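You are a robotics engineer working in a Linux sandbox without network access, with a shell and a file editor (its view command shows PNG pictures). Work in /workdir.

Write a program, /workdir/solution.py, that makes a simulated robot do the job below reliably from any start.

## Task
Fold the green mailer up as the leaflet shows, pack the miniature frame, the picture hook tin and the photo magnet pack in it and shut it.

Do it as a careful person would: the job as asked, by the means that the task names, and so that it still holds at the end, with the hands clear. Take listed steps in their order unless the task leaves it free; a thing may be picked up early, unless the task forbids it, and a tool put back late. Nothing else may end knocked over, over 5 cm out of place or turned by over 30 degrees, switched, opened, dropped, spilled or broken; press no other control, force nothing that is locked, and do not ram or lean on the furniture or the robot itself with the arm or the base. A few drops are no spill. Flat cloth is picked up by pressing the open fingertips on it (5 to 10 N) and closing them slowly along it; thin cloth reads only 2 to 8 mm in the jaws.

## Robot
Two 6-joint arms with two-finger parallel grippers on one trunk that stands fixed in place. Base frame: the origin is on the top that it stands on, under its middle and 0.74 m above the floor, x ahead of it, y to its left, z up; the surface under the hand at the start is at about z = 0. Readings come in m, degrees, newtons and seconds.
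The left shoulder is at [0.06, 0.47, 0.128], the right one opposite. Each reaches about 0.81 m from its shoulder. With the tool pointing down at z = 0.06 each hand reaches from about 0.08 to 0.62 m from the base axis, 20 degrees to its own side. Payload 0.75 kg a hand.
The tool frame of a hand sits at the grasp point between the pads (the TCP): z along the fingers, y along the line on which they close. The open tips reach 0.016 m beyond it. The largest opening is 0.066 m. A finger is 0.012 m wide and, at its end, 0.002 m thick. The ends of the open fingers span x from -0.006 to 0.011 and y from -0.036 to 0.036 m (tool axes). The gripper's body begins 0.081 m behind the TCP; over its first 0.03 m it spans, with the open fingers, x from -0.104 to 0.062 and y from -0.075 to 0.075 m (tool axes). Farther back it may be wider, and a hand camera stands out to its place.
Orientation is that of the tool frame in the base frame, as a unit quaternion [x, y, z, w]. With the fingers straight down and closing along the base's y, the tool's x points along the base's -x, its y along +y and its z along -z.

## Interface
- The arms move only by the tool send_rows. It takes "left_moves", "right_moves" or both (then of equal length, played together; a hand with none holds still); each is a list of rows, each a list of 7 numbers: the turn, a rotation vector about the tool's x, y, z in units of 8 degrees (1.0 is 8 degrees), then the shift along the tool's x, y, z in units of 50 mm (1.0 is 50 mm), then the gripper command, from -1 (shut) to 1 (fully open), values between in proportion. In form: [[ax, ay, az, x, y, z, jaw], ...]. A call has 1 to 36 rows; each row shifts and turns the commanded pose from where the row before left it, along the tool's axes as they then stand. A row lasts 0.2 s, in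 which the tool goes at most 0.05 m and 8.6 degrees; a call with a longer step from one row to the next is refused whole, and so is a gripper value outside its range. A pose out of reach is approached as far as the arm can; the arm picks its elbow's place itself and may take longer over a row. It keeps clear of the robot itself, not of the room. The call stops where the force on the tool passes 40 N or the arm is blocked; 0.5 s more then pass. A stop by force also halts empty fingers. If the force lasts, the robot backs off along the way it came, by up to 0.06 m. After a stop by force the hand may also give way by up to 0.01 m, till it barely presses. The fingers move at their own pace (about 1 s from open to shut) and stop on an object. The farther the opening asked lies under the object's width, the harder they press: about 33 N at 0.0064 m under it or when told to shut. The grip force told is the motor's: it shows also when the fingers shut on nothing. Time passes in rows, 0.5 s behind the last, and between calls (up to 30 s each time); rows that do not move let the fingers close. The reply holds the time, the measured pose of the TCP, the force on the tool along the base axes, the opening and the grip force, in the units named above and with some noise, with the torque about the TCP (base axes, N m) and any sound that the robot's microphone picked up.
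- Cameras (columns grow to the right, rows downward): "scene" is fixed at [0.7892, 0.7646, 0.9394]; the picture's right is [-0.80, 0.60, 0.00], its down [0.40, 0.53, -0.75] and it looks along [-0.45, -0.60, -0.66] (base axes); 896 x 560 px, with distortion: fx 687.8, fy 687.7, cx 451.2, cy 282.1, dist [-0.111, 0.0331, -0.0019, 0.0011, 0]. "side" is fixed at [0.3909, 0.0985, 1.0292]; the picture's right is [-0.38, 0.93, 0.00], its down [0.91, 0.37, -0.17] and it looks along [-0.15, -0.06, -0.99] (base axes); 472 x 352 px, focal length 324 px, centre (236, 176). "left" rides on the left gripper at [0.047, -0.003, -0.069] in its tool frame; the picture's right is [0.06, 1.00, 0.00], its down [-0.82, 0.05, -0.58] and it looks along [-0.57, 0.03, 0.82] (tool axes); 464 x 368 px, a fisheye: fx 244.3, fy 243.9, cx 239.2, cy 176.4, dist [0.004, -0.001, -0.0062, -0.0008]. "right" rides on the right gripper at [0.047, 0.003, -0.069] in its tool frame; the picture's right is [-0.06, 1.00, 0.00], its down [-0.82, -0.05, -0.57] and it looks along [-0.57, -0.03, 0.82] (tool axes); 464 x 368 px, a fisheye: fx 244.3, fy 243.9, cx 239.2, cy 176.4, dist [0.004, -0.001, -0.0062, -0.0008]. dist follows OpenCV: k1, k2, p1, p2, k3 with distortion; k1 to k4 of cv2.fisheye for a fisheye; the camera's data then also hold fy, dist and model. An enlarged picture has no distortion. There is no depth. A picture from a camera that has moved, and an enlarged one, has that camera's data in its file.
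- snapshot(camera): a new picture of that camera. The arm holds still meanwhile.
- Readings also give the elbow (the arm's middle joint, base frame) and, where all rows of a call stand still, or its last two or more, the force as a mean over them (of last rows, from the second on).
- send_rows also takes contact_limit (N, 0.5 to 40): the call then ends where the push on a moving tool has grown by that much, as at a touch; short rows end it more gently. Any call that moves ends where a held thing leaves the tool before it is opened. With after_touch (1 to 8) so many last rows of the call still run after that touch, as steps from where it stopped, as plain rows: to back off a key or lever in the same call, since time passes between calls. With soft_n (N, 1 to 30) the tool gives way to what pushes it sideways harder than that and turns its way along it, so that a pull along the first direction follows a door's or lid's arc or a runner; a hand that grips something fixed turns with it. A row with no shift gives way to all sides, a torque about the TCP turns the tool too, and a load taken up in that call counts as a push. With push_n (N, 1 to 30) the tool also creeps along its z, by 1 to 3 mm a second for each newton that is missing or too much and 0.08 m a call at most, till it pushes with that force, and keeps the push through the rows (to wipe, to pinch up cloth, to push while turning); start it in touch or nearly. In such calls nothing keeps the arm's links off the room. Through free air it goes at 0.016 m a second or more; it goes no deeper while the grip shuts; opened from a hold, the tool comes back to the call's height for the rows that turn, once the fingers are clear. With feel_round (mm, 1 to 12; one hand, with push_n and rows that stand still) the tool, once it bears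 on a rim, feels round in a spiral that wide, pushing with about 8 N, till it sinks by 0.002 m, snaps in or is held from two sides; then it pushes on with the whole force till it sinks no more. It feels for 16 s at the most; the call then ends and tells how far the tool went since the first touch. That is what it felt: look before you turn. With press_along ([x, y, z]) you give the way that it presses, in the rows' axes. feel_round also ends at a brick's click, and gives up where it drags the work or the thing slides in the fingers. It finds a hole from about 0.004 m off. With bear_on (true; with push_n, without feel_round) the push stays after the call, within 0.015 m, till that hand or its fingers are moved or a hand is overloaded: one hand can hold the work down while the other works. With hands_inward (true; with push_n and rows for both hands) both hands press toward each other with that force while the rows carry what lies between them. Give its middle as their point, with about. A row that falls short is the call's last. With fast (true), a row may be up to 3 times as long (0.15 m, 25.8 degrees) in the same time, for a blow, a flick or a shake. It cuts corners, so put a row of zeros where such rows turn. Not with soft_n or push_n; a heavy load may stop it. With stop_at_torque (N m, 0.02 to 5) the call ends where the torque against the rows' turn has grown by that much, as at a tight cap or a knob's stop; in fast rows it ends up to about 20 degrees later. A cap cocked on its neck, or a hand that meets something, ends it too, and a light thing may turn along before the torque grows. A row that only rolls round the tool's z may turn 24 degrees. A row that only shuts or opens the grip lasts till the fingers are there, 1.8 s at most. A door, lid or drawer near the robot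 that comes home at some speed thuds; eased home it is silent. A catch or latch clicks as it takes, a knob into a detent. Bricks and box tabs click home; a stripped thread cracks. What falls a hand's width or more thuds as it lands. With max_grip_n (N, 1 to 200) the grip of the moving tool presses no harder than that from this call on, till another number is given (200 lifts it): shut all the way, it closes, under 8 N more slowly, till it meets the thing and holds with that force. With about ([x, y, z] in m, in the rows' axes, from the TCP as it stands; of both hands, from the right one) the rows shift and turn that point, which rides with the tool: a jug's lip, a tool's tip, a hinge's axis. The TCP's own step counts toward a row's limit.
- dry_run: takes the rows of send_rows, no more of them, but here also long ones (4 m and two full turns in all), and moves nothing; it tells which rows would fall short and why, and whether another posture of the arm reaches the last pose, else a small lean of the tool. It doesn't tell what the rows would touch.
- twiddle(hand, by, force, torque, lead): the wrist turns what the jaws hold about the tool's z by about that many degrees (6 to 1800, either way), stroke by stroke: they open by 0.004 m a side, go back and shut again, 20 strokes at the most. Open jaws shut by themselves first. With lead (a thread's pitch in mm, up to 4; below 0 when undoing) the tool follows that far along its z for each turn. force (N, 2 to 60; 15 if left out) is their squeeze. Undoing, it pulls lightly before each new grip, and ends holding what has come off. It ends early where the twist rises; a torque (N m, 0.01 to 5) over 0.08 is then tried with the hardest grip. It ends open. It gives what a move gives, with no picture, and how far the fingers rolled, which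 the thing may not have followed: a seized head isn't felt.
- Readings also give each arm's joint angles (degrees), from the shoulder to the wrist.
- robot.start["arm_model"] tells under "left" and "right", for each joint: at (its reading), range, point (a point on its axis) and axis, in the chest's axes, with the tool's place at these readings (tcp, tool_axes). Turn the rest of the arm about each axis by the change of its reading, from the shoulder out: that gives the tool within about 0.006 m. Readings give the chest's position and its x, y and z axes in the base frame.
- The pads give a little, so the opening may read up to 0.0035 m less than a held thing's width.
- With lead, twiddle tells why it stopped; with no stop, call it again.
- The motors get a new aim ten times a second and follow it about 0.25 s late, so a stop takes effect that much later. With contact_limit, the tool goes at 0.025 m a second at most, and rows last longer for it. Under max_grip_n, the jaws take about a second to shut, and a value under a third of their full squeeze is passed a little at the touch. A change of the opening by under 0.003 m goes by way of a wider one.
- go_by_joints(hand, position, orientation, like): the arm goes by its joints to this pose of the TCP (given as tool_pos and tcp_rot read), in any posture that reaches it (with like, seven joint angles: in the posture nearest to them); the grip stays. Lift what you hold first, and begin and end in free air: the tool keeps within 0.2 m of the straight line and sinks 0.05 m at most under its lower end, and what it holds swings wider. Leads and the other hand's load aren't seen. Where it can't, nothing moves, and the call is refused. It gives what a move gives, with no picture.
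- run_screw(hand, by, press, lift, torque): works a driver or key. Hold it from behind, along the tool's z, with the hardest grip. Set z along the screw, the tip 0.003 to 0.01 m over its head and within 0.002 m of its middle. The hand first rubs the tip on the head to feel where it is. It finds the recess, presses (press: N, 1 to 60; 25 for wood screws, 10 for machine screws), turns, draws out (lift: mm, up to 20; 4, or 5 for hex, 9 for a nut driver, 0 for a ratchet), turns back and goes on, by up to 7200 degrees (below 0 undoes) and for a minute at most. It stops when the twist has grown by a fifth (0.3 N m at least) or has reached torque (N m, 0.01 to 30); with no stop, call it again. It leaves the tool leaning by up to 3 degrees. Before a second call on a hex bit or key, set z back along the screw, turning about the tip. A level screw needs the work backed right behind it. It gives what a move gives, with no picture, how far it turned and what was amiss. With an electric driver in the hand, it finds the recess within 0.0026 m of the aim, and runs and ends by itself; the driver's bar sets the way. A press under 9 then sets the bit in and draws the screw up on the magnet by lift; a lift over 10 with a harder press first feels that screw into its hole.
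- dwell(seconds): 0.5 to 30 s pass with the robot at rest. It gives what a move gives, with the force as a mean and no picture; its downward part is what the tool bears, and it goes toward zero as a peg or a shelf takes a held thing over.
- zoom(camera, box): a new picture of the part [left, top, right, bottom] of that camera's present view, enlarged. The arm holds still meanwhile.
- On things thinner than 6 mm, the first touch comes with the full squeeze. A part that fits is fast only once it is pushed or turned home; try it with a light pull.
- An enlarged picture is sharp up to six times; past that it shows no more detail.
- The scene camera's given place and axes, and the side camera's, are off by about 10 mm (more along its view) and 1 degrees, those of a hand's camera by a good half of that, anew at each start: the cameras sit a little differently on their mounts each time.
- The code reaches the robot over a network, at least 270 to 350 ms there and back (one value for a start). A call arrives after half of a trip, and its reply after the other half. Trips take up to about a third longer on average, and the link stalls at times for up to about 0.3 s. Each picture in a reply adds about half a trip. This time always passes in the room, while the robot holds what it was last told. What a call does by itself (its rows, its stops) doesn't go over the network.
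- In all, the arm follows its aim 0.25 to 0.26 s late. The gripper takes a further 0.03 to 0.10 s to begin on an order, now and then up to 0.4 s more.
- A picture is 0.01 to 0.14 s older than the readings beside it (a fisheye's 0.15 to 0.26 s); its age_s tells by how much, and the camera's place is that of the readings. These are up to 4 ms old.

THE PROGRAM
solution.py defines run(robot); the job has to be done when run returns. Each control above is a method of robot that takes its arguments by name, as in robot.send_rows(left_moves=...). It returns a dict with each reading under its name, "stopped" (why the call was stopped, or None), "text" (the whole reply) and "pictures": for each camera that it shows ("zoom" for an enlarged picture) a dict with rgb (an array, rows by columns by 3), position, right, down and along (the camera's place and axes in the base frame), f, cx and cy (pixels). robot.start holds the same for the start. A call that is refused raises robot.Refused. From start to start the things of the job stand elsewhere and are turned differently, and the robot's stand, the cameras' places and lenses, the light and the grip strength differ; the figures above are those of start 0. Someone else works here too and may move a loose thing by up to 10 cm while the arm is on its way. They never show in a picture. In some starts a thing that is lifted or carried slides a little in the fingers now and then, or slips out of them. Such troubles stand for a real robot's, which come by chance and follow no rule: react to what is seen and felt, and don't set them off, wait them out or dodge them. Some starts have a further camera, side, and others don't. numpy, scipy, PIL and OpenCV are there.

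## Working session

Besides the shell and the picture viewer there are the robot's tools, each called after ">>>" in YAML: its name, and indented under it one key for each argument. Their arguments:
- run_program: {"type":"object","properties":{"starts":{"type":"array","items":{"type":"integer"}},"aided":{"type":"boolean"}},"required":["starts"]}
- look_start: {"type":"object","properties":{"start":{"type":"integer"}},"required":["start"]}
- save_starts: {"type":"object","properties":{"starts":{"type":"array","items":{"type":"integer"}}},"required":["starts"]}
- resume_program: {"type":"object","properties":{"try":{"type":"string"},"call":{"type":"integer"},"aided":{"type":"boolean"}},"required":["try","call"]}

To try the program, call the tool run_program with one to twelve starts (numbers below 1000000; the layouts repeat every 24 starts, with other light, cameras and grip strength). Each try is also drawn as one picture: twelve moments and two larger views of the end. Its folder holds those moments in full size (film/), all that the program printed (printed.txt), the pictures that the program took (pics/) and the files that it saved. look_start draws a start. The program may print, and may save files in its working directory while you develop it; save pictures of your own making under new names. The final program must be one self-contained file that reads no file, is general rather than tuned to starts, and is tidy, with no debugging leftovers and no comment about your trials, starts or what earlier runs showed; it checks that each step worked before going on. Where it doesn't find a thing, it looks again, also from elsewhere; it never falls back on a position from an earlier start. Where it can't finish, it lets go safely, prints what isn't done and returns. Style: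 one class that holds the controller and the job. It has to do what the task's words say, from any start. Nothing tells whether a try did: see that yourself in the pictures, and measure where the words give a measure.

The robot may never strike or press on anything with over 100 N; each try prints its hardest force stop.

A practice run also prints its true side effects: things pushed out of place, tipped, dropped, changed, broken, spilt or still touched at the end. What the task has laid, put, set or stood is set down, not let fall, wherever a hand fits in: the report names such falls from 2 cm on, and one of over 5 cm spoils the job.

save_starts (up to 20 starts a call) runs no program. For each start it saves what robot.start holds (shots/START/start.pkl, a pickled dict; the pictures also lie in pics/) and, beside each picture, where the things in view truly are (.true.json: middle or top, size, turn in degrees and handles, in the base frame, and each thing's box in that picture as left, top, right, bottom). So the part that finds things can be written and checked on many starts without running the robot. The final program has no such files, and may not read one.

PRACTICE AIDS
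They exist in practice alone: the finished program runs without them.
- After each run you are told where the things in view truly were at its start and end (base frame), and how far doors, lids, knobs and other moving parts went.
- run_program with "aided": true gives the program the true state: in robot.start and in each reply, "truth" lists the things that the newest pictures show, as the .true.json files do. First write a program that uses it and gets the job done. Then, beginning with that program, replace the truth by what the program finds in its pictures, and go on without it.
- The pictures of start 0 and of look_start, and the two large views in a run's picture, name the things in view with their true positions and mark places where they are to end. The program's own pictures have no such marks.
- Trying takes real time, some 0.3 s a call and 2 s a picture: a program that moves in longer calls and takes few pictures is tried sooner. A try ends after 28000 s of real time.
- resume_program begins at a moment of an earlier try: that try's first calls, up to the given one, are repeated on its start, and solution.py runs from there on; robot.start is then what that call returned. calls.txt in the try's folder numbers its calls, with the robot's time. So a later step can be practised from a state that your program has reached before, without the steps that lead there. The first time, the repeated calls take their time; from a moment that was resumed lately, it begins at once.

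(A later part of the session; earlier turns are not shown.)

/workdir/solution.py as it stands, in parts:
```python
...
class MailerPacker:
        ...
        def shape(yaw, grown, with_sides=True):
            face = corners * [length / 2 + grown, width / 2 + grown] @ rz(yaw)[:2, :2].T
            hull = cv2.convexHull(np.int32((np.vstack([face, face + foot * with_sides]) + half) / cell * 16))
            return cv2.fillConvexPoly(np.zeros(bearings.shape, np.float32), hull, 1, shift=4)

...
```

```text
truly, at the start (base frame, m): green mailer middle [0.245, -0.146, 0.002], turned 67.0 degrees; miniature frame middle [0.222, 0.281, 0.013], turned -45.0 degrees; green mailer inside top [0.242, -0.144, 0.003], turned 67.0 degrees; picture hook tin middle [0.282, 0.342, 0.013], turned -45.0 degrees; photo magnet pack middle [0.342, 0.402, 0.013], turned -45.0 degrees; green mailer right outer wall middle [0.296, -0.027, 0.002], turned to -0.0 degrees (shut 90.0, open 0.0); green mailer right wall top middle [0.312, 0.008, 0.002], turned to 0.0 degrees (shut 90.0, open 0.0); green mailer right inner wall middle [0.327, 0.044, 0.002], turned to 0.0 degrees (shut 90.0, open 0.0); green mailer right back ear middle [0.208, -0.004, 0.002], turned to 0.0 degrees (shut 90.0, open 0.0); green mailer right front ear middle [0.374, -0.076, 0.002], turned to -0.0 degrees (shut 90.0, open 0.0); green mailer back wall middle [0.161, -0.109, 0.002], turned to -0.0 degrees (shut 90.0, open 0.0); green mailer right lid wing middle [0.121, 0.026, 0.002], turned to 0.0 degrees (shut 90.0, open 0.0); green mailer front wall middle [0.33, -0.182, 0.002], turned to 0.0 degrees (shut 90.0, open 0.0); gift tray middle [0.282, 0.342, 0.006], turned -45.0 degrees; green mailer lid middle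 [0.078, -0.074, 0.002], turned to -0.0 degrees (shut 90.0, open 0.0); green mailer left back ear middle [0.117, -0.216, 0.002], turned to 0.0 degrees (shut 90.0, open 0.0)
truly, at the end (base frame, m): green mailer middle [0.277, 0.007, 0.002], turned 89.0 degrees; miniature frame middle [0.222, 0.281, 0.013], turned -45.0 degrees; green mailer inside top [0.273, 0.007, 0.003], turned 89.0 degrees; picture hook tin middle [0.282, 0.342, 0.013], turned -45.0 degrees; photo magnet pack middle [0.342, 0.402, 0.013], turned -45.0 degrees; gift tray middle [0.282, 0.342, 0.006], turned -45.0 degrees; green mailer right lid wing middle [0.22, 0.116, 0.127], turned to -0.4 degrees (shut 90.0, open 0.0); green mailer left lid wing middle [0.216, -0.101, 0.127], turned to -0.7 degrees (shut 90.0, open 0.0); green mailer right wall top middle [0.278, 0.097, 0.073], turned to 83.8 degrees (shut 90.0, open 0.0); green mailer right outer wall middle [0.278, 0.1, 0.037], turned to 89.6 degrees (shut 90.0, open 0.0); green mailer left wall top middle [0.276, -0.084, 0.073], turned to 87.4 degrees (shut 90.0, open 0.0); green mailer right back ear middle [0.246, 0.097, 0.036], turned to 89.5 degrees (shut 90.0, open 0.0); green mailer right inner wall middle [0.278, 0.093, 0.038], turned to 95.5 degrees (shut 90.0, open 0.0); green mailer right front ear middle [0.312, 0.096, 0.037], turned to 89.7 degrees (shut 90.0, open 0.0); green mailer left outer wall middle [0.276, -0.087, 0.037], turned to 89.6 degrees (shut 90.0, open 0.0); green mailer left back ear middle [0.244, -0.083, 0.036], turned to 89.5 degrees (shut 90.0, open 0.0)
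truly, parts that move: green mailer right outer wall turns from 90 (shut) to 0 (open) degrees: -0 at the start, -0 to 90.4 on the way, 89.6 at the end; green mailer right wall top turns from 90 (shut) to 0 (open) degrees: 0 at the start, 0 to 98 on the way, 83.8 at the end; green mailer right inner wall turns from 90 (shut) to 0 (open) degrees: 0 at the start, -1.6 to 109.7 on the way, 95.5 at the end; green mailer right back ear turns from 90 (shut) to 0 (open) degrees: 0 at the start, -60.2 to 172 on the way, 89.5 at the end; green mailer right front ear turns from 90 (shut) to 0 (open) degrees: -0 at the start, -27.8 to 172 on the way, 89.7 at the end; green mailer back wall turns from 90 (shut) to 0 (open) degrees: -0 at the start, -0 to 158.2 on the way, 89 at the end; green mailer right lid wing turns from 90 (shut) to 0 (open) degrees: 0 at the start, -0.6 to 0.1 on the way, -0.4 at the end; green mailer front wall turns from 90 (shut) to 0 (open) degrees: 0 at the start, 0 to 148.7 on the way, 86.1 at the end
Stopped, because the tabs of a side did not click home. Not done: rolling the right side, packing the miniature frame, packing the picture hook tin, packing the photo magnet pack, bending the flap of the lid, folding in the wings, shutting the lid.

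start 1021: the program ran to its end; ended at 903 s after 551 calls; force stops 0; side effects: none; picture: runs/082_start1021/film.png
truly, at the start (base frame, m): green mailer middle [0.301, -0.123, 0.002], turned 93.0 degrees; miniature frame middle [0.207, 0.389, 0.013], turned -144.0 degrees; green mailer inside top [0.297, -0.123, 0.003], turned 93.0 degrees; picture hook tin middle [0.257, 0.321, 0.013], turned -144.0 degrees; photo magnet pack middle [0.307, 0.252, 0.013], turned -144.0 degrees; green mailer right front ear middle [0.386, -0.004, 0.002], turned to -0.0 degrees (shut 90.0, open 0.0); green mailer right outer wall middle [0.295, 0.006, 0.002], turned to -0.0 degrees (shut 90.0, open 0.0); green mailer front wall middle [0.393, -0.119, 0.002], turned to 0.0 degrees (shut 90.0, open 0.0); green mailer right wall top middle [0.293, 0.044, 0.002], turned to 0.0 degrees (shut 90.0, open 0.0); green mailer right inner wall middle [0.292, 0.083, 0.002], turned to 0.0 degrees (shut 90.0, open 0.0); green mailer right back ear middle [0.205, -0.012, 0.002], turned to 0.0 degrees (shut 90.0, open 0.0); gift tray middle [0.257, 0.321, 0.006], turned -144.0 degrees; green mailer back wall middle [0.209, -0.127, 0.002], turned to -0.0 degrees (shut 90.0, open 0.0); green mailer left front ear middle [0.397, -0.234, 0.002], turned to -0.0 degrees (shut 90.0, open 0.0); green mailer left outer wall middle [0.307, -0.252, 0.002], turned to -0.0 degrees (shut 90.0, open 0.0); green mailer right lid wing middle [0.114, -0.023, 0.002], turned to 0.0 degrees (shut 90.0, open 0.0)
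truly, at the end (base frame, m): green mailer middle [0.274, 0.017, 0.002], turned 92.0 degrees; miniature frame middle [0.267, 0.015, 0.011], turned -177.0 degrees; picture hook tin middle [0.266, 0.015, 0.027], turned -104.0 degrees; photo magnet pack middle [0.267, 0.014, 0.043], turned -177.0 degrees; gift tray middle [0.257, 0.321, 0.006], turned -144.0 degrees; green mailer right wall top middle [0.27, 0.107, 0.073], turned to 83.7 degrees (shut 90.0, open 0.0); green mailer right outer wall middle [0.27, 0.11, 0.037], turned to 89.6 degrees (shut 90.0, open 0.0); green mailer right front ear middle [0.303, 0.108, 0.037], turned to 89.5 degrees (shut 90.0, open 0.0); green mailer right inner wall middle [0.27, 0.103, 0.038], turned to 95.7 degrees (shut 90.0, open 0.0); green mailer right lid wing middle [0.269, 0.098, 0.044], turned to 90.7 degrees (shut 90.0, open 0.0); green mailer left wall top middle [0.277, -0.073, 0.073], turned to 82.7 degrees (shut 90.0, open 0.0); green mailer left outer wall middle [0.277, -0.077, 0.037], turned to 89.7 degrees (shut 90.0, open 0.0); green mailer left back ear middle [0.246, -0.075, 0.035], turned to 89.5 degrees (shut 90.0, open 0.0); green mailer left inner wall middle [0.277, -0.07, 0.038], turned to 96.7 degrees (shut 90.0, open 0.0); green mailer left front ear middle [0.31, -0.072, 0.037], turned to 89.5 degrees (shut 90.0, open 0.0); green mailer left lid wing middle [0.275, -0.065, 0.044], turned to 91.6 degrees (shut 90.0, open 0.0)
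truly, parts that move: green mailer right front ear turns from 90 (shut) to 0 (open) degrees: -0 at the start, -26.3 to 172 on the way, 89.5 at the end; green mailer right outer wall turns from 90 (shut) to 0 (open) degrees: -0 at the start, -0 to 90.4 on the way, 89.6 at the end; green mailer front wall turns from 90 (shut) to 0 (open) degrees: 0 at the start, 0 to 148 on the way, 87.4 at the end; green mailer right wall top turns from 90 (shut) to 0 (open) degrees: 0 at the start, -0.1 to 97.8 on the way, 83.7 at the end; green mailer right inner wall turns from 90 (shut) to 0 (open) degrees: 0 at the start, -1 to 109 on the way, 95.7 at the end; green mailer right back ear turns from 90 (shut) to 0 (open) degrees: 0 at the start, -62.8 to 172 on the way, 89.5 at the end; green mailer back wall turns from 90 (shut) to 0 (open) degrees: -0 at the start, -0 to 159.4 on the way, 91.1 at the end; green mailer left front ear turns from 90 (shut) to 0 (open) degrees: -0 at the start, -26.3 to 172 on the way, 89.5 at the end
The mailer is folded up, packed and shut.

start 1023: the program ran to its end; ended at 904 s after 549 calls; force stops 0; side effects: none; picture: runs/082_start1023/film.png
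truly, at the start (base frame, m): green mailer middle [0.266, -0.094, 0.002], turned 63.0 degrees; miniature frame middle [0.263, 0.465, 0.013], turned 180.0 degrees; green mailer inside top [0.262, -0.092, 0.003], turned 63.0 degrees; picture hook tin middle [0.262, 0.38, 0.013], turned 180.0 degrees; photo magnet pack middle [0.262, 0.295, 0.013], turned 180.0 degrees; green mailer left front ear middle [0.293, -0.238, 0.002], turned to -0.0 degrees (shut 90.0, open 0.0); gift tray middle [0.262, 0.38, 0.006], turned 180.0 degrees; green mailer left inner wall middle [0.171, -0.277, 0.002], turned to 0.0 degrees (shut 90.0, open 0.0); green mailer left wall top middle [0.188, -0.243, 0.002], turned to 0.0 degrees (shut 90.0, open 0.0); green mailer left outer wall middle [0.206, -0.209, 0.002], turned to -0.0 degrees (shut 90.0, open 0.0); green mailer front wall middle [0.347, -0.137, 0.002], turned to 0.0 degrees (shut 90.0, open 0.0)
truly, at the end (base frame, m): green mailer middle [0.274, 0.01, 0.002], turned 93.0 degrees; miniature frame middle [0.269, 0.011, 0.011], turned -178.0 degrees; green mailer inside top [0.27, 0.01, 0.003], turned 93.0 degrees; picture hook tin middle [0.265, 0.01, 0.027], turned -155.0 degrees; photo magnet pack middle [0.266, 0.011, 0.043], turned -176.0 degrees; gift tray middle [0.262, 0.38, 0.006], turned 180.0 degrees; green mailer right wall top middle [0.27, 0.1, 0.073], turned to 83.7 degrees (shut 90.0, open 0.0); green mailer right outer wall middle [0.269, 0.103, 0.037], turned to 89.6 degrees (shut 90.0, open 0.0); green mailer right front ear middle [0.305, 0.102, 0.038], turned to 89.5 degrees (shut 90.0, open 0.0); green mailer right inner wall middle [0.27, 0.096, 0.038], turned to 95.7 degrees (shut 90.0, open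 0.0); green mailer right back ear middle [0.239, 0.098, 0.035], turned to 89.5 degrees (shut 90.0, open 0.0); green mailer right lid wing middle [0.268, 0.091, 0.044], turned to 91.1 degrees (shut 90.0, open 0.0); green mailer left wall top middle [0.279, -0.08, 0.073], turned to 82.7 degrees (shut 90.0, open 0.0); green mailer left outer wall middle [0.28, -0.083, 0.037], turned to 89.7 degrees (shut 90.0, open 0.0); green mailer left back ear middle [0.249, -0.082, 0.035], turned to 89.5 degrees (shut 90.0, open 0.0); green mailer left inner wall middle [0.279, -0.076, 0.038], turned to 96.7 degrees (shut 90.0, open 0.0)
truly, parts that move: green mailer left front ear turns from 90 (shut) to 0 (open) degrees: -0 at the start, -28.3 to 172 on the way, 89.5 at the end; green mailer left inner wall turns from 90 (shut) to 0 (open) degrees: 0 at the start, 0 to 109.1 on the way, 96.7 at the end; green mailer left wall top turns from 90 (shut) to 0 (open) degrees: 0 at the start, -0.4 to 98.2 on the way, 82.7 at the end; green mailer left outer wall turns from 90 (shut) to 0 (open) degrees: -0 at the start, -0.4 to 90.4 on the way, 89.7 at the end; green mailer front wall turns from 90 (shut) to 0 (open) degrees: 0 at the start, 0 to 148.9 on the way, 83.3 at the end; green mailer left back ear turns from 90 (shut) to 0 (open) degrees: 0 at the start, -62 to 172 on the way, 89.5 at the end; green mailer right inner wall turns from 90 (shut) to 0 (open) degrees: 0 at the start, 0 to 109.1 on the way, 95.7 at the end; green mailer right lid wing turns from 90 (shut) to 0 (open) degrees: 0 at the start, -18.4 to 172 on the way, 91.1 at the end
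The mailer is folded up, packed and shut.

start 1024: the program ran to its end; ended at 902 s after 544 calls; force stops 0; side effects: none; picture: runs/082_start1024/film.png
truly, at the start (base frame, m): green mailer middle [0.246, -0.076, 0.002], turned 67.0 degrees; miniature frame middle [0.014, 0.308, 0.013], turned -92.0 degrees; green mailer inside top [0.243, -0.074, 0.003], turned 67.0 degrees; picture hook tin middle [0.098, 0.305, 0.013], turned -92.0 degrees; photo magnet pack middle [0.183, 0.301, 0.013], turned -92.0 degrees; green mailer right outer wall middle [0.297, 0.043, 0.002], turned to -0.0 degrees (shut 90.0, open 0.0); green mailer right front ear middle [0.375, -0.005, 0.002], turned to -0.0 degrees (shut 90.0, open 0.0); green mailer right wall top middle [0.312, 0.079, 0.002], turned to 0.0 degrees (shut 90.0, open 0.0); green mailer right back ear middle [0.208, 0.065, 0.002], turned to 0.0 degrees (shut 90.0, open 0.0); green mailer front wall middle [0.331, -0.112, 0.002], turned to 0.0 degrees (shut 90.0, open 0.0); green mailer right inner wall middle [0.327, 0.114, 0.002], turned to 0.0 degrees (shut 90.0, open 0.0); green mailer back wall middle [0.162, -0.04, 0.002], turned to -0.0 degrees (shut 90.0, open 0.0); green mailer right lid wing middle [0.121, 0.095, 0.002], turned to 0.0 degrees (shut 90.0, open 0.0); green mailer lid middle [0.078, -0.005, 0.002], turned to -0.0 degrees (shut 90.0, open 0.0); green mailer left front ear middle [0.285, -0.217, 0.002], turned to -0.0 degrees (shut 90.0, open 0.0); green mailer left outer wall middle [0.196, -0.195, 0.002], turned to -0.0 degrees (shut 90.0, open 0.0)
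truly, at the end (base frame, m): green mailer middle [0.277, 0.022, 0.002], turned 92.0 degrees; miniature frame middle [0.27, 0.021, 0.011], turned 0.0 degrees; picture hook tin middle [0.269, 0.022, 0.027], turned -15.0 degrees; photo magnet pack middle [0.27, 0.022, 0.043], turned 5.0 degrees; gift tray middle [0.098, 0.305, 0.006], turned -92.0 degrees; green mailer right wall top middle [0.275, 0.112, 0.073], turned to 83.9 degrees (shut 90.0, open 0.0); green mailer right outer wall middle [0.275, 0.115, 0.037], turned to 89.6 degrees (shut 90.0, open 0.0); green mailer right front ear middle [0.31, 0.113, 0.038], turned to 89.8 degrees (shut 90.0, open 0.0); green mailer right inner wall middle [0.275, 0.108, 0.038], turned to 95.5 degrees (shut 90.0, open 0.0); green mailer right lid wing middle [0.273, 0.103, 0.044], turned to 91.1 degrees (shut 90.0, open 0.0); green mailer left wall top middle [0.28, -0.068, 0.073], turned to 82.4 degrees (shut 90.0, open 0.0); green mailer left outer wall middle [0.28, -0.072, 0.037], turned to 89.7 degrees (shut 90.0, open 0.0); green mailer left back ear middle [0.249, -0.069, 0.035], turned to 89.5 degrees (shut 90.0, open 0.0); green mailer left front ear middle [0.315, -0.067, 0.038], turned to 89.5 degrees (shut 90.0, open 0.0); green mailer left inner wall middle [0.28, -0.064, 0.038], turned to 97.0 degrees (shut 90.0, open 0.0); green mailer left lid wing middle [0.278, -0.06, 0.044], turned to 91.1 degrees (shut 90.0, open 0.0)
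truly, parts that move: green mailer right outer wall turns from 90 (shut) to 0 (open) degrees: -0 at the start, -0 to 90.4 on the way, 89.6 at the end; green mailer right front ear turns from 90 (shut) to 0 (open) degrees: -0 at the start, -23.1 to 172 on the way, 89.8 at the end; green mailer right wall top turns from 90 (shut) to 0 (open) degrees: 0 at the start, 0 to 97.9 on the way, 83.9 at the end; green mailer right back ear turns from 90 (shut) to 0 (open) degrees: 0 at the start, -59.1 to 172 on the way, 89.5 at the end; green mailer front wall turns from 90 (shut) to 0 (open) degrees: 0 at the start, 0 to 146.8 on the way, 83.2 at the end; green mailer right inner wall turns from 90 (shut) to 0 (open) degrees: 0 at the start, -0.1 to 109 on the way, 95.5 at the end; green mailer back wall turns from 90 (shut) to 0 (open) degrees: -0 at the start, -0 to 157.7 on the way, 91.1 at the end; green mailer right lid wing turns from 90 (shut) to 0 (open) degrees: 0 at the start, -19.1 to 172 on the way, 91.1 at the end
The mailer is folded up, packed and shut.
```

```bash
cd /workdir; grep -n "def crease_side" -B12 -A68 solution.py; tail -215 runs/082_start1020/calls.txt | cut -c1-150 | grep -v snapshot | grep -v zoom | head -120
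```

```text
1420-
1421-    @staticmethod
1422-    def side_point(angle, along, share=0.51, most=90):
1423-        """Y and Z of a point along a side's inner wall when that points an angle above the outward level."""
1424-        outer = min(most, share * angle)
1425-        parts = ((71.1, outer), (6.9, (outer + angle) / 2), (along, angle))
1426-        return [93.2, 1.5] + sum(length * np.array([cos(slope), sin(slope)]) for length, slope in parts)
1427-
1428-    def side_pose(self, side, y, z, tilt, jaw=OPEN, finger=1, press=0):
1429-        """The hand astride a side, with its outer (finger 1) or inner (finger -1) fingertip at a Y and Z."""
1430-        return self.pose((14, side * y, z), tool(tilt, 90 * side, 90 - 90 * side), jaw, finger * side, -press * UP)
1431-
1432:    def crease_side(self, side):
1433-        """Get a finger under a flat side and bend it well up, so that it stays raised."""
1434-        hand, sign, at = HAND_AT[side], SUFFIX[side], partial(self.side_pose, side)
1435-        if side > 0 or self.angle('outer-') > 10:
1436-            self.lift_flap(hand, [name + sign for name in ('outer', 'top', 'inner')], (8, 93.2 * side), 90 * side,
1437-                           lambda slope, less: self.side_point(slope, 71.3 - less) - [93.2, 0])
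1438-        else:
1439-            self.look()
1440-            self.fly({hand: [at(252, 110, 20), at(252, 30, 30), at(252, 9, 30)]})
1441-            holder = other, held = self.holder
1442-            tipping, pivot = rotation(10 * side * rz(self.state[2])[:, 0]), self.to_base((0, -95 * side, 0))
1443-            tipped = Pose(pivot + tipping @ (held.tip - pivot), tipping @ held.axes, 0, -2 * UP)
1444-            self.move({other: tipped}, spin=12, steady=True)
1445-            self.move({hand: at(232, 9, 30)}, speed=60)
1446-            self.move({hand: [at(*self.side_point(angle, 64), 30) for angle in (14, 26)], other: [tipped, held]},
1447-                      speed=80, spin=12, steady=True)
1448-            self.holder = holder
1449-            self.move({hand: [at(*self.side_point(45, 60), 27), at(*self.side_point(70, 56), 27)]}, speed=100)
1450-        self.move({hand: [at(*self.side_point(angle, 50), 27) for angle in range(85, 135, 15)]}, speed=100)
1451-        self.fly({hand: [at(*self.side_point(100, 50), 27), at(*self.side_point(70, 50), 27), at(200, 130, 27),
1452-                         at(225, 140, 27, finger=-1)]})
1453-        self.look({'outer' + sign: (35, 20, 0), 'top' + sign: (12,), 'inner' + sign: (12,)})
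1454-
1455-    def roll_side(self, side):
1456-        """Raise a side, roll its inner wall down over the ears, and press its tabs into the slots."""
1457-        hand, sign, at = HAND_AT[side], SUFFIX[side], partial(self.side_pose, side)
1458-
1459-        def over(angle, along, tilt):
1460-            return at(*self.side_point(angle, along, 0.7, 84) + [3 * sin(angle), -3 * cos(angle)], tilt, finger=-1)
1461-
1462-        self.hold_for(side)
1463-        if self.angle('top' + sign) < 35:
1464-            self.fold_in('outer' + sign, lambda: self.crease_side(side), 20)
1465-            self.move({hand: [at(220, 80, 30, finger=-1)] + [over(angle, 56, 30) for angle in range(45, 140, 15)]},
1466-                      speed=100)
1467-            self.move({hand: [over(150, 56, 28), over(165, 55, 25), over(180, 54, 22)]}, speed=50)
1468-        else:
1469-            self.go({hand: at(200, 130, 40)})
1470-            self.look()
1471-            self.fly({hand: at(170, 50, 52)})
1472-            self.move({hand: [at(135, 52, 46), at(104, 54, 32), over(180, 54, 22)]}, speed=50)
1473-        self.expect({'outer' + sign: 47, 'top' + sign: 52, 'inner' + sign: 30})
1474-        self.move({hand: [over(195, 54, 19), over(210, 54, 16)]}, speed=40)
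1475-        self.insist(hand, [at(97, z, tilt, jaw, press=2) for z, tilt, jaw in
1476-                           ((28, 12, 52), (20, 10, 44), (17, 8, 36), (17, 6, 30))], speed=30)
1477-        if self.here(hand).tip[2] > 40:
1478-            raise RuntimeError('the inner wall of a side did not go down')
1479-        self.move({hand: at(97, 17, 4, 26, press=1)})
1480-        heard = self.insist(hand, [at(90, 17, 2, 0)], hold=6)
1481-        for jaw, z, press in ((7, 11, 10), (8, 8, 10), (9, 5, 10), (10, 5, 12)):
1482-            if 'click' in heard:
1483-                break
1484-            heard = self.move({hand: at(90, z, 2, jaw, 0, press)}, hold=5)[1]
1485-        if 'click' not in heard:
1486-            raise RuntimeError('the tabs of a side did not click home')
1487-        z = self.here(hand).tip[2]
1488-        self.move({hand: at(90, z, -3, 9, 0, 3)}, steady=True)
1489-        self.insist(hand, [at(90, z, -3, 0, 0, 3)], hold=2, steady=True)
1490-        self.expect({'outer' + sign: 90, 'top' + sign: 82, 'inner' + sign: 98, 'front ear' + sign: 90,
1491-                     'back ear' + sign: 90}, for_good=True)
1492-        if side < 0:
1493-            self.limits.update(front=(82, 92), back=(84, 92))
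1494-        self.let_go()
1495-        self.hold_on(hand, 3)
1496-
1497-    def let_go(self):
1498-        """Take the holding hand off the mailer, to its own side."""
1499-        if self.holder:
1500-            hand = self.holder[0]
306 537.0 s send_rows
307 538.5 s send_rows
308 539.7 s send_rows
309 542.2 s send_rows
310 544.0 s send_rows
311 547.0 s send_rows
312 550.1 s send_rows
315 553.6 s send_rows
316 554.7 s send_rows
317 557.5 s send_rows
318 559.0 s send_rows
319 560.3 s send_rows
320 562.7 s send_rows
321 564.6 s send_rows
322 566.5 s send_rows
323 569.5 s send_rows
326 572.3 s send_rows
327 576.2 s go_by_joints
332 580.6 s send_rows
333 582.7 s send_rows
334 584.0 s send_rows
335 586.2 s send_rows
336 588.1 s send_rows
337 590.6 s send_rows
338 593.2 s send_rows
341 598.9 s send_rows
342 601.0 s send_rows
343 602.6 s send_rows
344 605.2 s send_rows
345 606.7 s send_rows
346 609.0 s send_rows
347 611.0 s send_rows
348 613.1 s send_rows
349 615.2 s send_rows
350 617.2 s send_rows
351 618.7 s send_rows
352 620.1 s send_rows
353 621.8 s send_rows
354 624.2 s send_rows
355 626.3 s send_rows
356 628.0 s send_rows
357 630.4 s send_rows
358 632.5 s send_rows
361 636.3 s send_rows
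364 639.6 s send_rows
365 640.7 s send_rows
366 642.4 s send_rows
367 644.4 s send_rows
368 645.5 s send_rows
370 648.8 s send_rows
373 651.5 s send_rows
374 654.4 s send_rows
375 656.0 s send_rows
376 658.1 s send_rows
377 659.2 s send_rows
378 661.4 s send_rows
379 663.5 s send_rows
380 665.5 s send_rows
381 667.6 s send_rows
382 669.6 s send_rows
383 671.1 s send_rows
384 672.5 s send_rows
385 674.2 s send_rows
386 676.5 s send_rows
387 678.5 s send_rows
388 680.2 s send_rows
389 682.6 s send_rows
390 684.7 s send_rows
393 688.6 s send_rows
396 691.0 s send_rows
397 692.0 s send_rows
398 693.7 s send_rows
399 695.8 s send_rows
400 696.8 s send_rows
402 699.9 s send_rows
405 702.6 s send_rows
406 705.5 s send_rows
407 707.2 s send_rows
408 709.2 s send_rows
409 710.3 s send_rows
410 712.5 s send_rows
411 715.1 s send_rows
412 717.1 s send_rows
413 719.2 s send_rows
414 721.3 s send_rows
415 722.7 s send_rows
416 724.2 s send_rows
417 725.8 s send_rows
418 728.1 s send_rows
419 730.1 s send_rows
420 731.8 s send_rows
421 734.3 s send_rows
422 736.3 s send_rows
425 740.3 s send_rows
428 742.6 s send_rows
429 743.7 s send_rows
430 745.3 s send_rows
431 747.4 s send_rows
432 748.5 s send_rows
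434 751.7 s send_rows
437 755.0 s send_rows
438 758.1 s send_rows
439 759.8 s send_rows
440 762.1 s send_rows
441 763.7 s send_rows
442 766.0 s send_rows
443 768.2 s send_rows
444 770.3 s send_rows
445 772.3 s send_rows
446 774.4 s send_rows
447 775.9 s send_rows
448 777.3 s send_rows
449 779.0 s send_rows
450 781.2 s send_rows
451 783.3 s send_rows
452 784.9 s send_rows
453 787.4 s send_rows
454 789.5 s send_rows
457 793.5 s send_rows
460 796.9 s send_rows
```

View /workdir/runs/082_start1020/film.png

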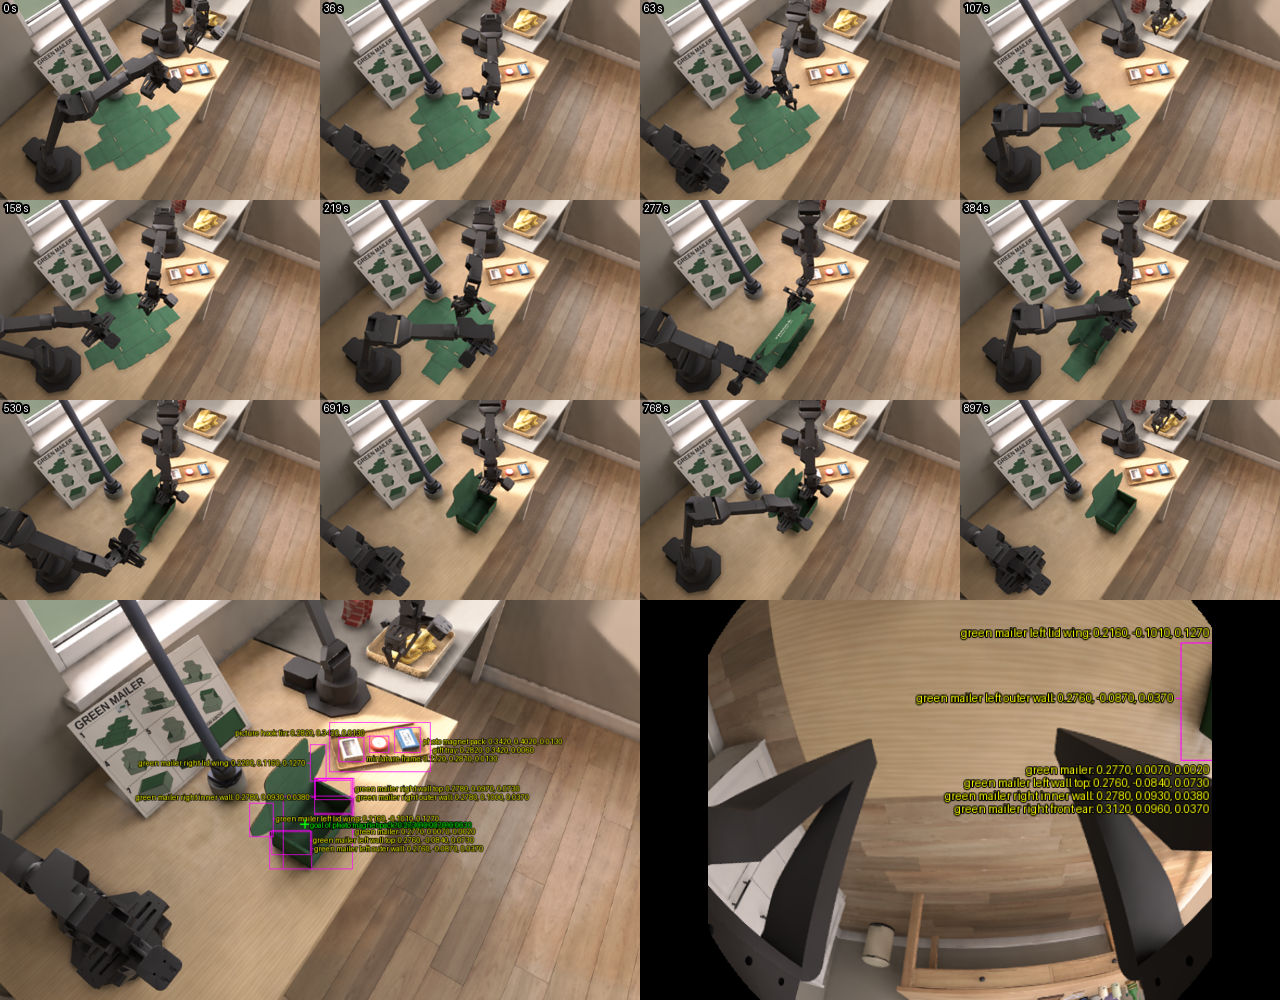

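```bash
cd /workdir; ls runs/082_start1020 | head; grep -rl -i click runs/082_start1020 --include=*.txt --include=*.json | head -3; grep -n "def track" -A36 solution.py; grep -n "def call" -A22 solution.py; grep -n "def insist" -A22 solution.py; grep -n "def hold_for" -A19 solution.py; grep -n "click\|heard" solution.py; python3 - <<'E'
import glob,cv2,numpy as np
fs=sorted(glob.glob('runs/082_start1020/pics/*_zoom.png'))
fs=[f for f in fs if 335<int(f.split('/')[-1][:3])<440][:6]
ims=[]
for f in fs:
    im=cv2.imread(f); h,w=im.shape[:2]; im=cv2.resize(im[h//5:h*9//10,w//4:w*3//4],(500,460)); im=np.uint8(255*(im/255)**0.7); cv2.putText(im,f.split('/')[-1][:4],(5,20),0,0.7,(0,0,255),2); ims.append(im)
while len(ims)%3: ims.append(ims[0]*0)
cv2.imwrite('/tmp/m.png',np.vstack([np.hstack(ims[i:i+3]) for i in range(0,len(ims),3)]))
E
```

```text
calls.txt
film
film.png
pics
printed.txt
solution.py
runs/082_start1020/printed.txt
615:    def track(self, views, guesses):
616-        """The best fit of the mailer to some views, tried from each of the guessed angles of its creases."""
617-        spread = np.zeros(STATE_SIZE)
618-        spread[:3] = 15, 15, 5
619-        for name, (low, high) in self.limits.items():
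620-            spread[CREASE[name]] = 3 * (abs(self.angle(name)) > 0.01 and low < high)
621-        start = np.r_[self.state, np.zeros(6 * len(views))]
622-
623-        def improve(best, changes, margin=2):
624-            state = (start if best is None else best.state).copy()
625-            state[list(changes)] = list(changes.values())
626-            free = spread.copy()
627-            free[[index for index in changes if index >= CREASES.start]] = 12
628-            fit = self.fit(views, state, state, free)
629-            return fit if best is None or self.merit(fit) > self.merit(best) + margin else best
630-
631-        def column(rank):
632-            return {CREASE[name]: angles[min(rank, len(angles) - 1)] for name, angles in guesses.items()}
633-
634-        spread[list(column(0))] = 12
635-        best = improve(None, column(0))
636-        if views[0]['name'] == 'scene' and best.misses > 0.1 * best.hits:
637-            widest = 180 if best.misses > best.hits and self.angle('back') < 30 else 30
638-            place = self.search(views[0], best.state, 140, np.arange(-widest, widest + 1, 5))
639-            best = improve(best, dict(enumerate(place)))
640-        for rank in range(1, max(map(len, guesses.values()), default=0)):
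641-            best = improve(best, column(rank))
642-        for name, angles in guesses.items():
643-            for angle in angles if len(guesses) > 1 else ():
644-                if abs(angle - best.state[CREASE[name]]) > 10:
645-                    best = improve(best, {CREASE[name]: angle})
646-        for name, (low, high) in self.limits.items():
647-            for change in (-15, 15, -40, 40):
648-                angle = best.state[CREASE[name]] + change
649-                if best.misses > 0.2 * best.hits and low < angle < high:
650-                    best = improve(best, {CREASE[name]: angle}, 12)
651-        return best
778:    def call(self, control, **arguments):
779-        try:
780-            reply = getattr(self.robot, control)(**(mirror(arguments) if self.mirrored else arguments))
781-        except self.robot.Refused as refusal:
782-            raise RuntimeError(f'a move was refused ({refusal})') from refusal
783-        if self.mirrored:
784-            reply = mirror(reply)
785-        if 'time' in reply:
786-            self.reading = reply
787-        return reply
788-
789-    def read(self, hand):
790-        axes = Rotation.from_quat(self.reading[hand + '_tcp_rot']).as_matrix()
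791-        return 1000 * np.array(self.reading[hand + '_tool_pos']) + TIP * axes[:, 2], axes
792-
793-    def read_joints(self, hand):
794-        return inverse(hand, *self.read(hand), near=np.delete(self.reading[hand + '_joint angles'], 2))
795-
796-    def offsets(self, hand):
797-        return self.state[ERRORS[hand]][:6]
798-
799-    def joints(self, hand):
800-        return self.read_joints(hand) + self.offsets(hand)
912:    def insist(self, hand, path, **options):
913-        """A move that goes on where card slipping out of the jaws has stopped it."""
914-        heard = ''
915-        for _ in range(3):
916-            stopped, told = self.move({hand: path}, **options)
917-            heard += told
918-            if 'held thing' not in stopped:
919-                break
920-            path = path[-1:]
921-        return heard
922-
923-    def fly(self, paths, **options):
924-        """A move that ends in free air."""
925-        if not self.move(paths, **options)[0]:
926-            for hand in paths:
927-                self.settle(hand)
928-
929-    def go(self, goals):
930-        """A long move in free air: the fingertips go straight while the wrists turn as their joints would."""
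931-        paths = {}
932-        for hand, goal in goals.items():
933-            start, end = self.aimed[hand], inverse(hand, goal.tip, goal.axes)
934-            if start[4] < 0:
1376:    def hold_for(self, side):
1377-        """Bring the box to a side's station and have the other hand hold it.
1378-
1379-        The right hand stands on the base, where it also keeps the lid from leaning in; the left one pinches the
1380-        finished side.
1381-        """
1382-        if side > 0:
1383-            self.keep_at(self.station(side))
1384-            if not self.holder:
1385-                holding = tool(15, -60, 180)
1386-                self.go({'right': self.pose((20, -60, 140), holding)})
1387-                self.fly({'right': self.pose((15, -46, 40), holding)})
1388-                self.press_down('right', (-9, -46), holding, over=25)
1389-        else:
1390-            if not self.holder:
1391-                self.clamp('left', (14, 90), tool(0, 90), 30, 22)
1392-            self.carry()
1393-
1394-    def clamp(self, hand, spot, axes, jaw, height, ahead=0):
1395-        """Hold the box by a wall; coming down `ahead` of it keeps the hand from brushing the flap of the lid."""
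914:        heard = ''
917:            heard += told
921:        return heard
1480:        heard = self.insist(hand, [at(90, 17, 2, 0)], hold=6)
1482:            if 'click' in heard:
1484:            heard = self.move({hand: at(90, z, 2, jaw, 0, press)}, hold=5)[1]
1485:        if 'click' not in heard:
1486:            raise RuntimeError('the tabs of a side did not click home')
```

View /tmp/m.png

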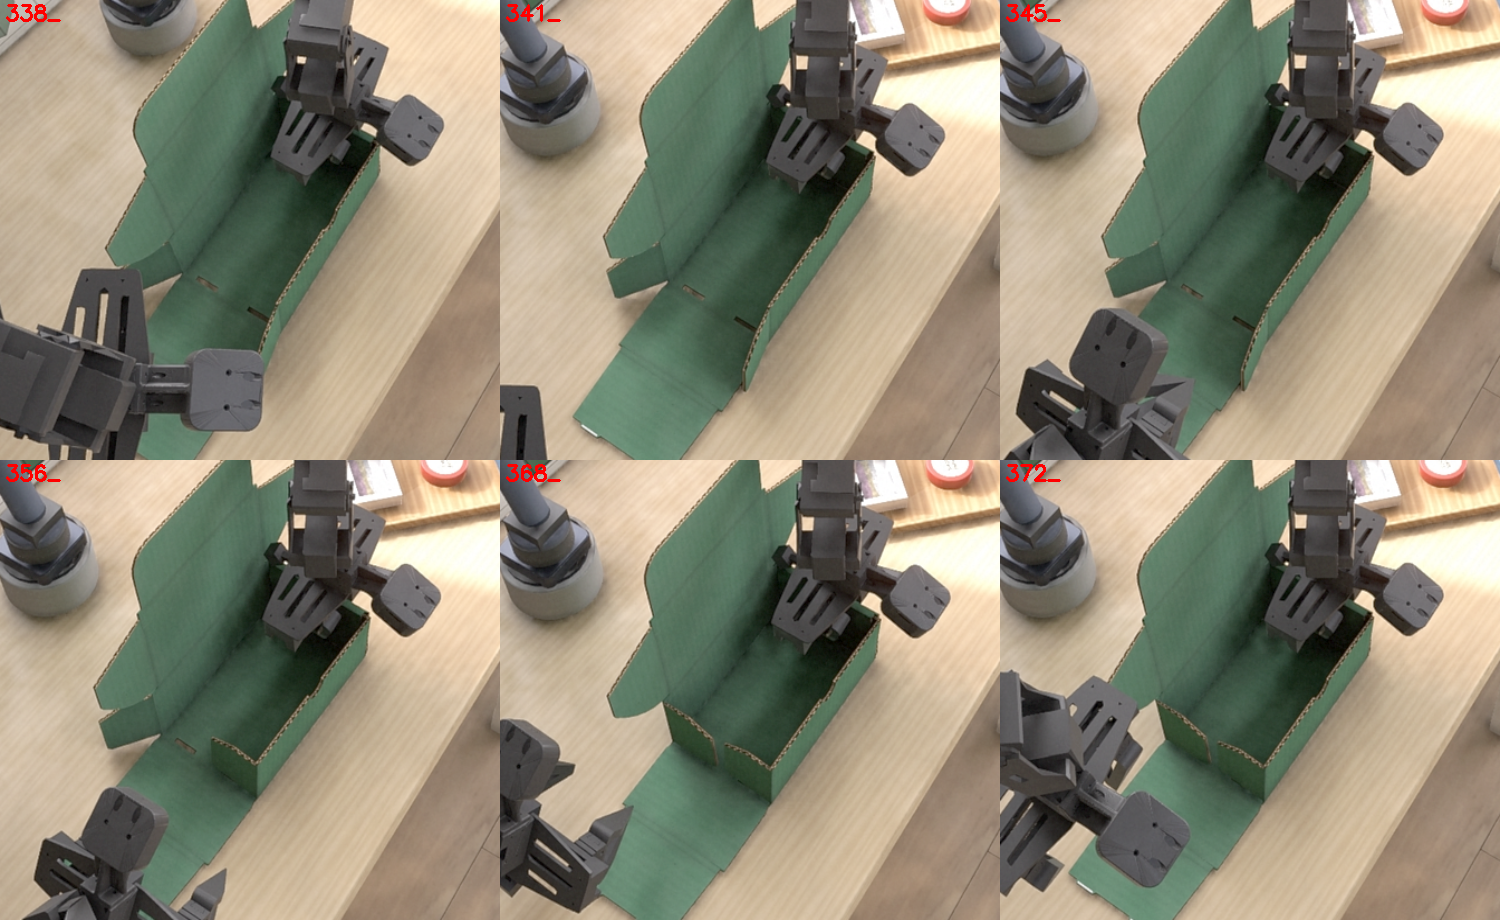

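```bash
cd /workdir; python3 - <<'E'
import glob,cv2,numpy as np
fs=sorted(glob.glob('runs/082_start1020/pics/*_zoom.png'))
fs=[f for f in fs if 372<int(f.split('/')[-1][:3])]
print([f[-12:-9] for f in fs])
ims=[]
for f in fs[:8]:
    im=cv2.imread(f); h,w=im.shape[:2]; im=cv2.resize(im[h//5:h*9//10,w//4:w*3//4],(450,420)); im=np.uint8(255*(im/255)**0.7); cv2.putText(im,f.split('/')[-1][:4],(5,20),0,0.7,(0,0,255),2); ims.append(im)
while len(ims)%4: ims.append(ims[0]*0)
cv2.imwrite('/tmp/m.png',np.vstack([np.hstack(ims[i:i+4]) for i in range(0,len(ims),4)]))
E
sed -n 326,364p runs/082_start1020/calls.txt | tr '\n' ';'; echo; grep -il "click" runs/07*/printed.txt runs/080*/printed.txt | head -3; grep -ih "click" runs/07[5-9]*/printed.txt runs/080*/printed.txt | cut -c1-160| head -20
```

```text
['374', '384', '405', '408', '415', '417', '438', '441', '449', '451', '472', '475', '482', '484', '505', '508', '515', '517', '538', '541', '549', '551', '553']
326 572.3 s send_rows;327 576.2 s go_by_joints;328 576.5 s zoom;329 577.1 s snapshot;330 577.7 s zoom;331 578.3 s snapshot;332 580.6 s send_rows;333 582.7 s send_rows;334 584.0 s send_rows;335 586.2 s send_rows;336 588.1 s send_rows;337 590.6 s send_rows;338 593.2 s send_rows;339 593.6 s zoom;340 594.1 s snapshot;341 598.9 s send_rows;342 601.0 s send_rows;343 602.6 s send_rows;344 605.2 s send_rows;345 606.7 s send_rows;346 609.0 s send_rows;347 611.0 s send_rows;348 613.1 s send_rows;349 615.2 s send_rows;350 617.2 s send_rows;351 618.7 s send_rows;352 620.1 s send_rows;353 621.8 s send_rows;354 624.2 s send_rows;355 626.3 s send_rows;356 628.0 s send_rows;357 630.4 s send_rows;358 632.5 s send_rows;359 632.8 s zoom;360 633.4 s snapshot;361 636.3 s send_rows;362 636.7 s zoom;363 637.2 s snapshot;364 639.6 s send_rows;
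```

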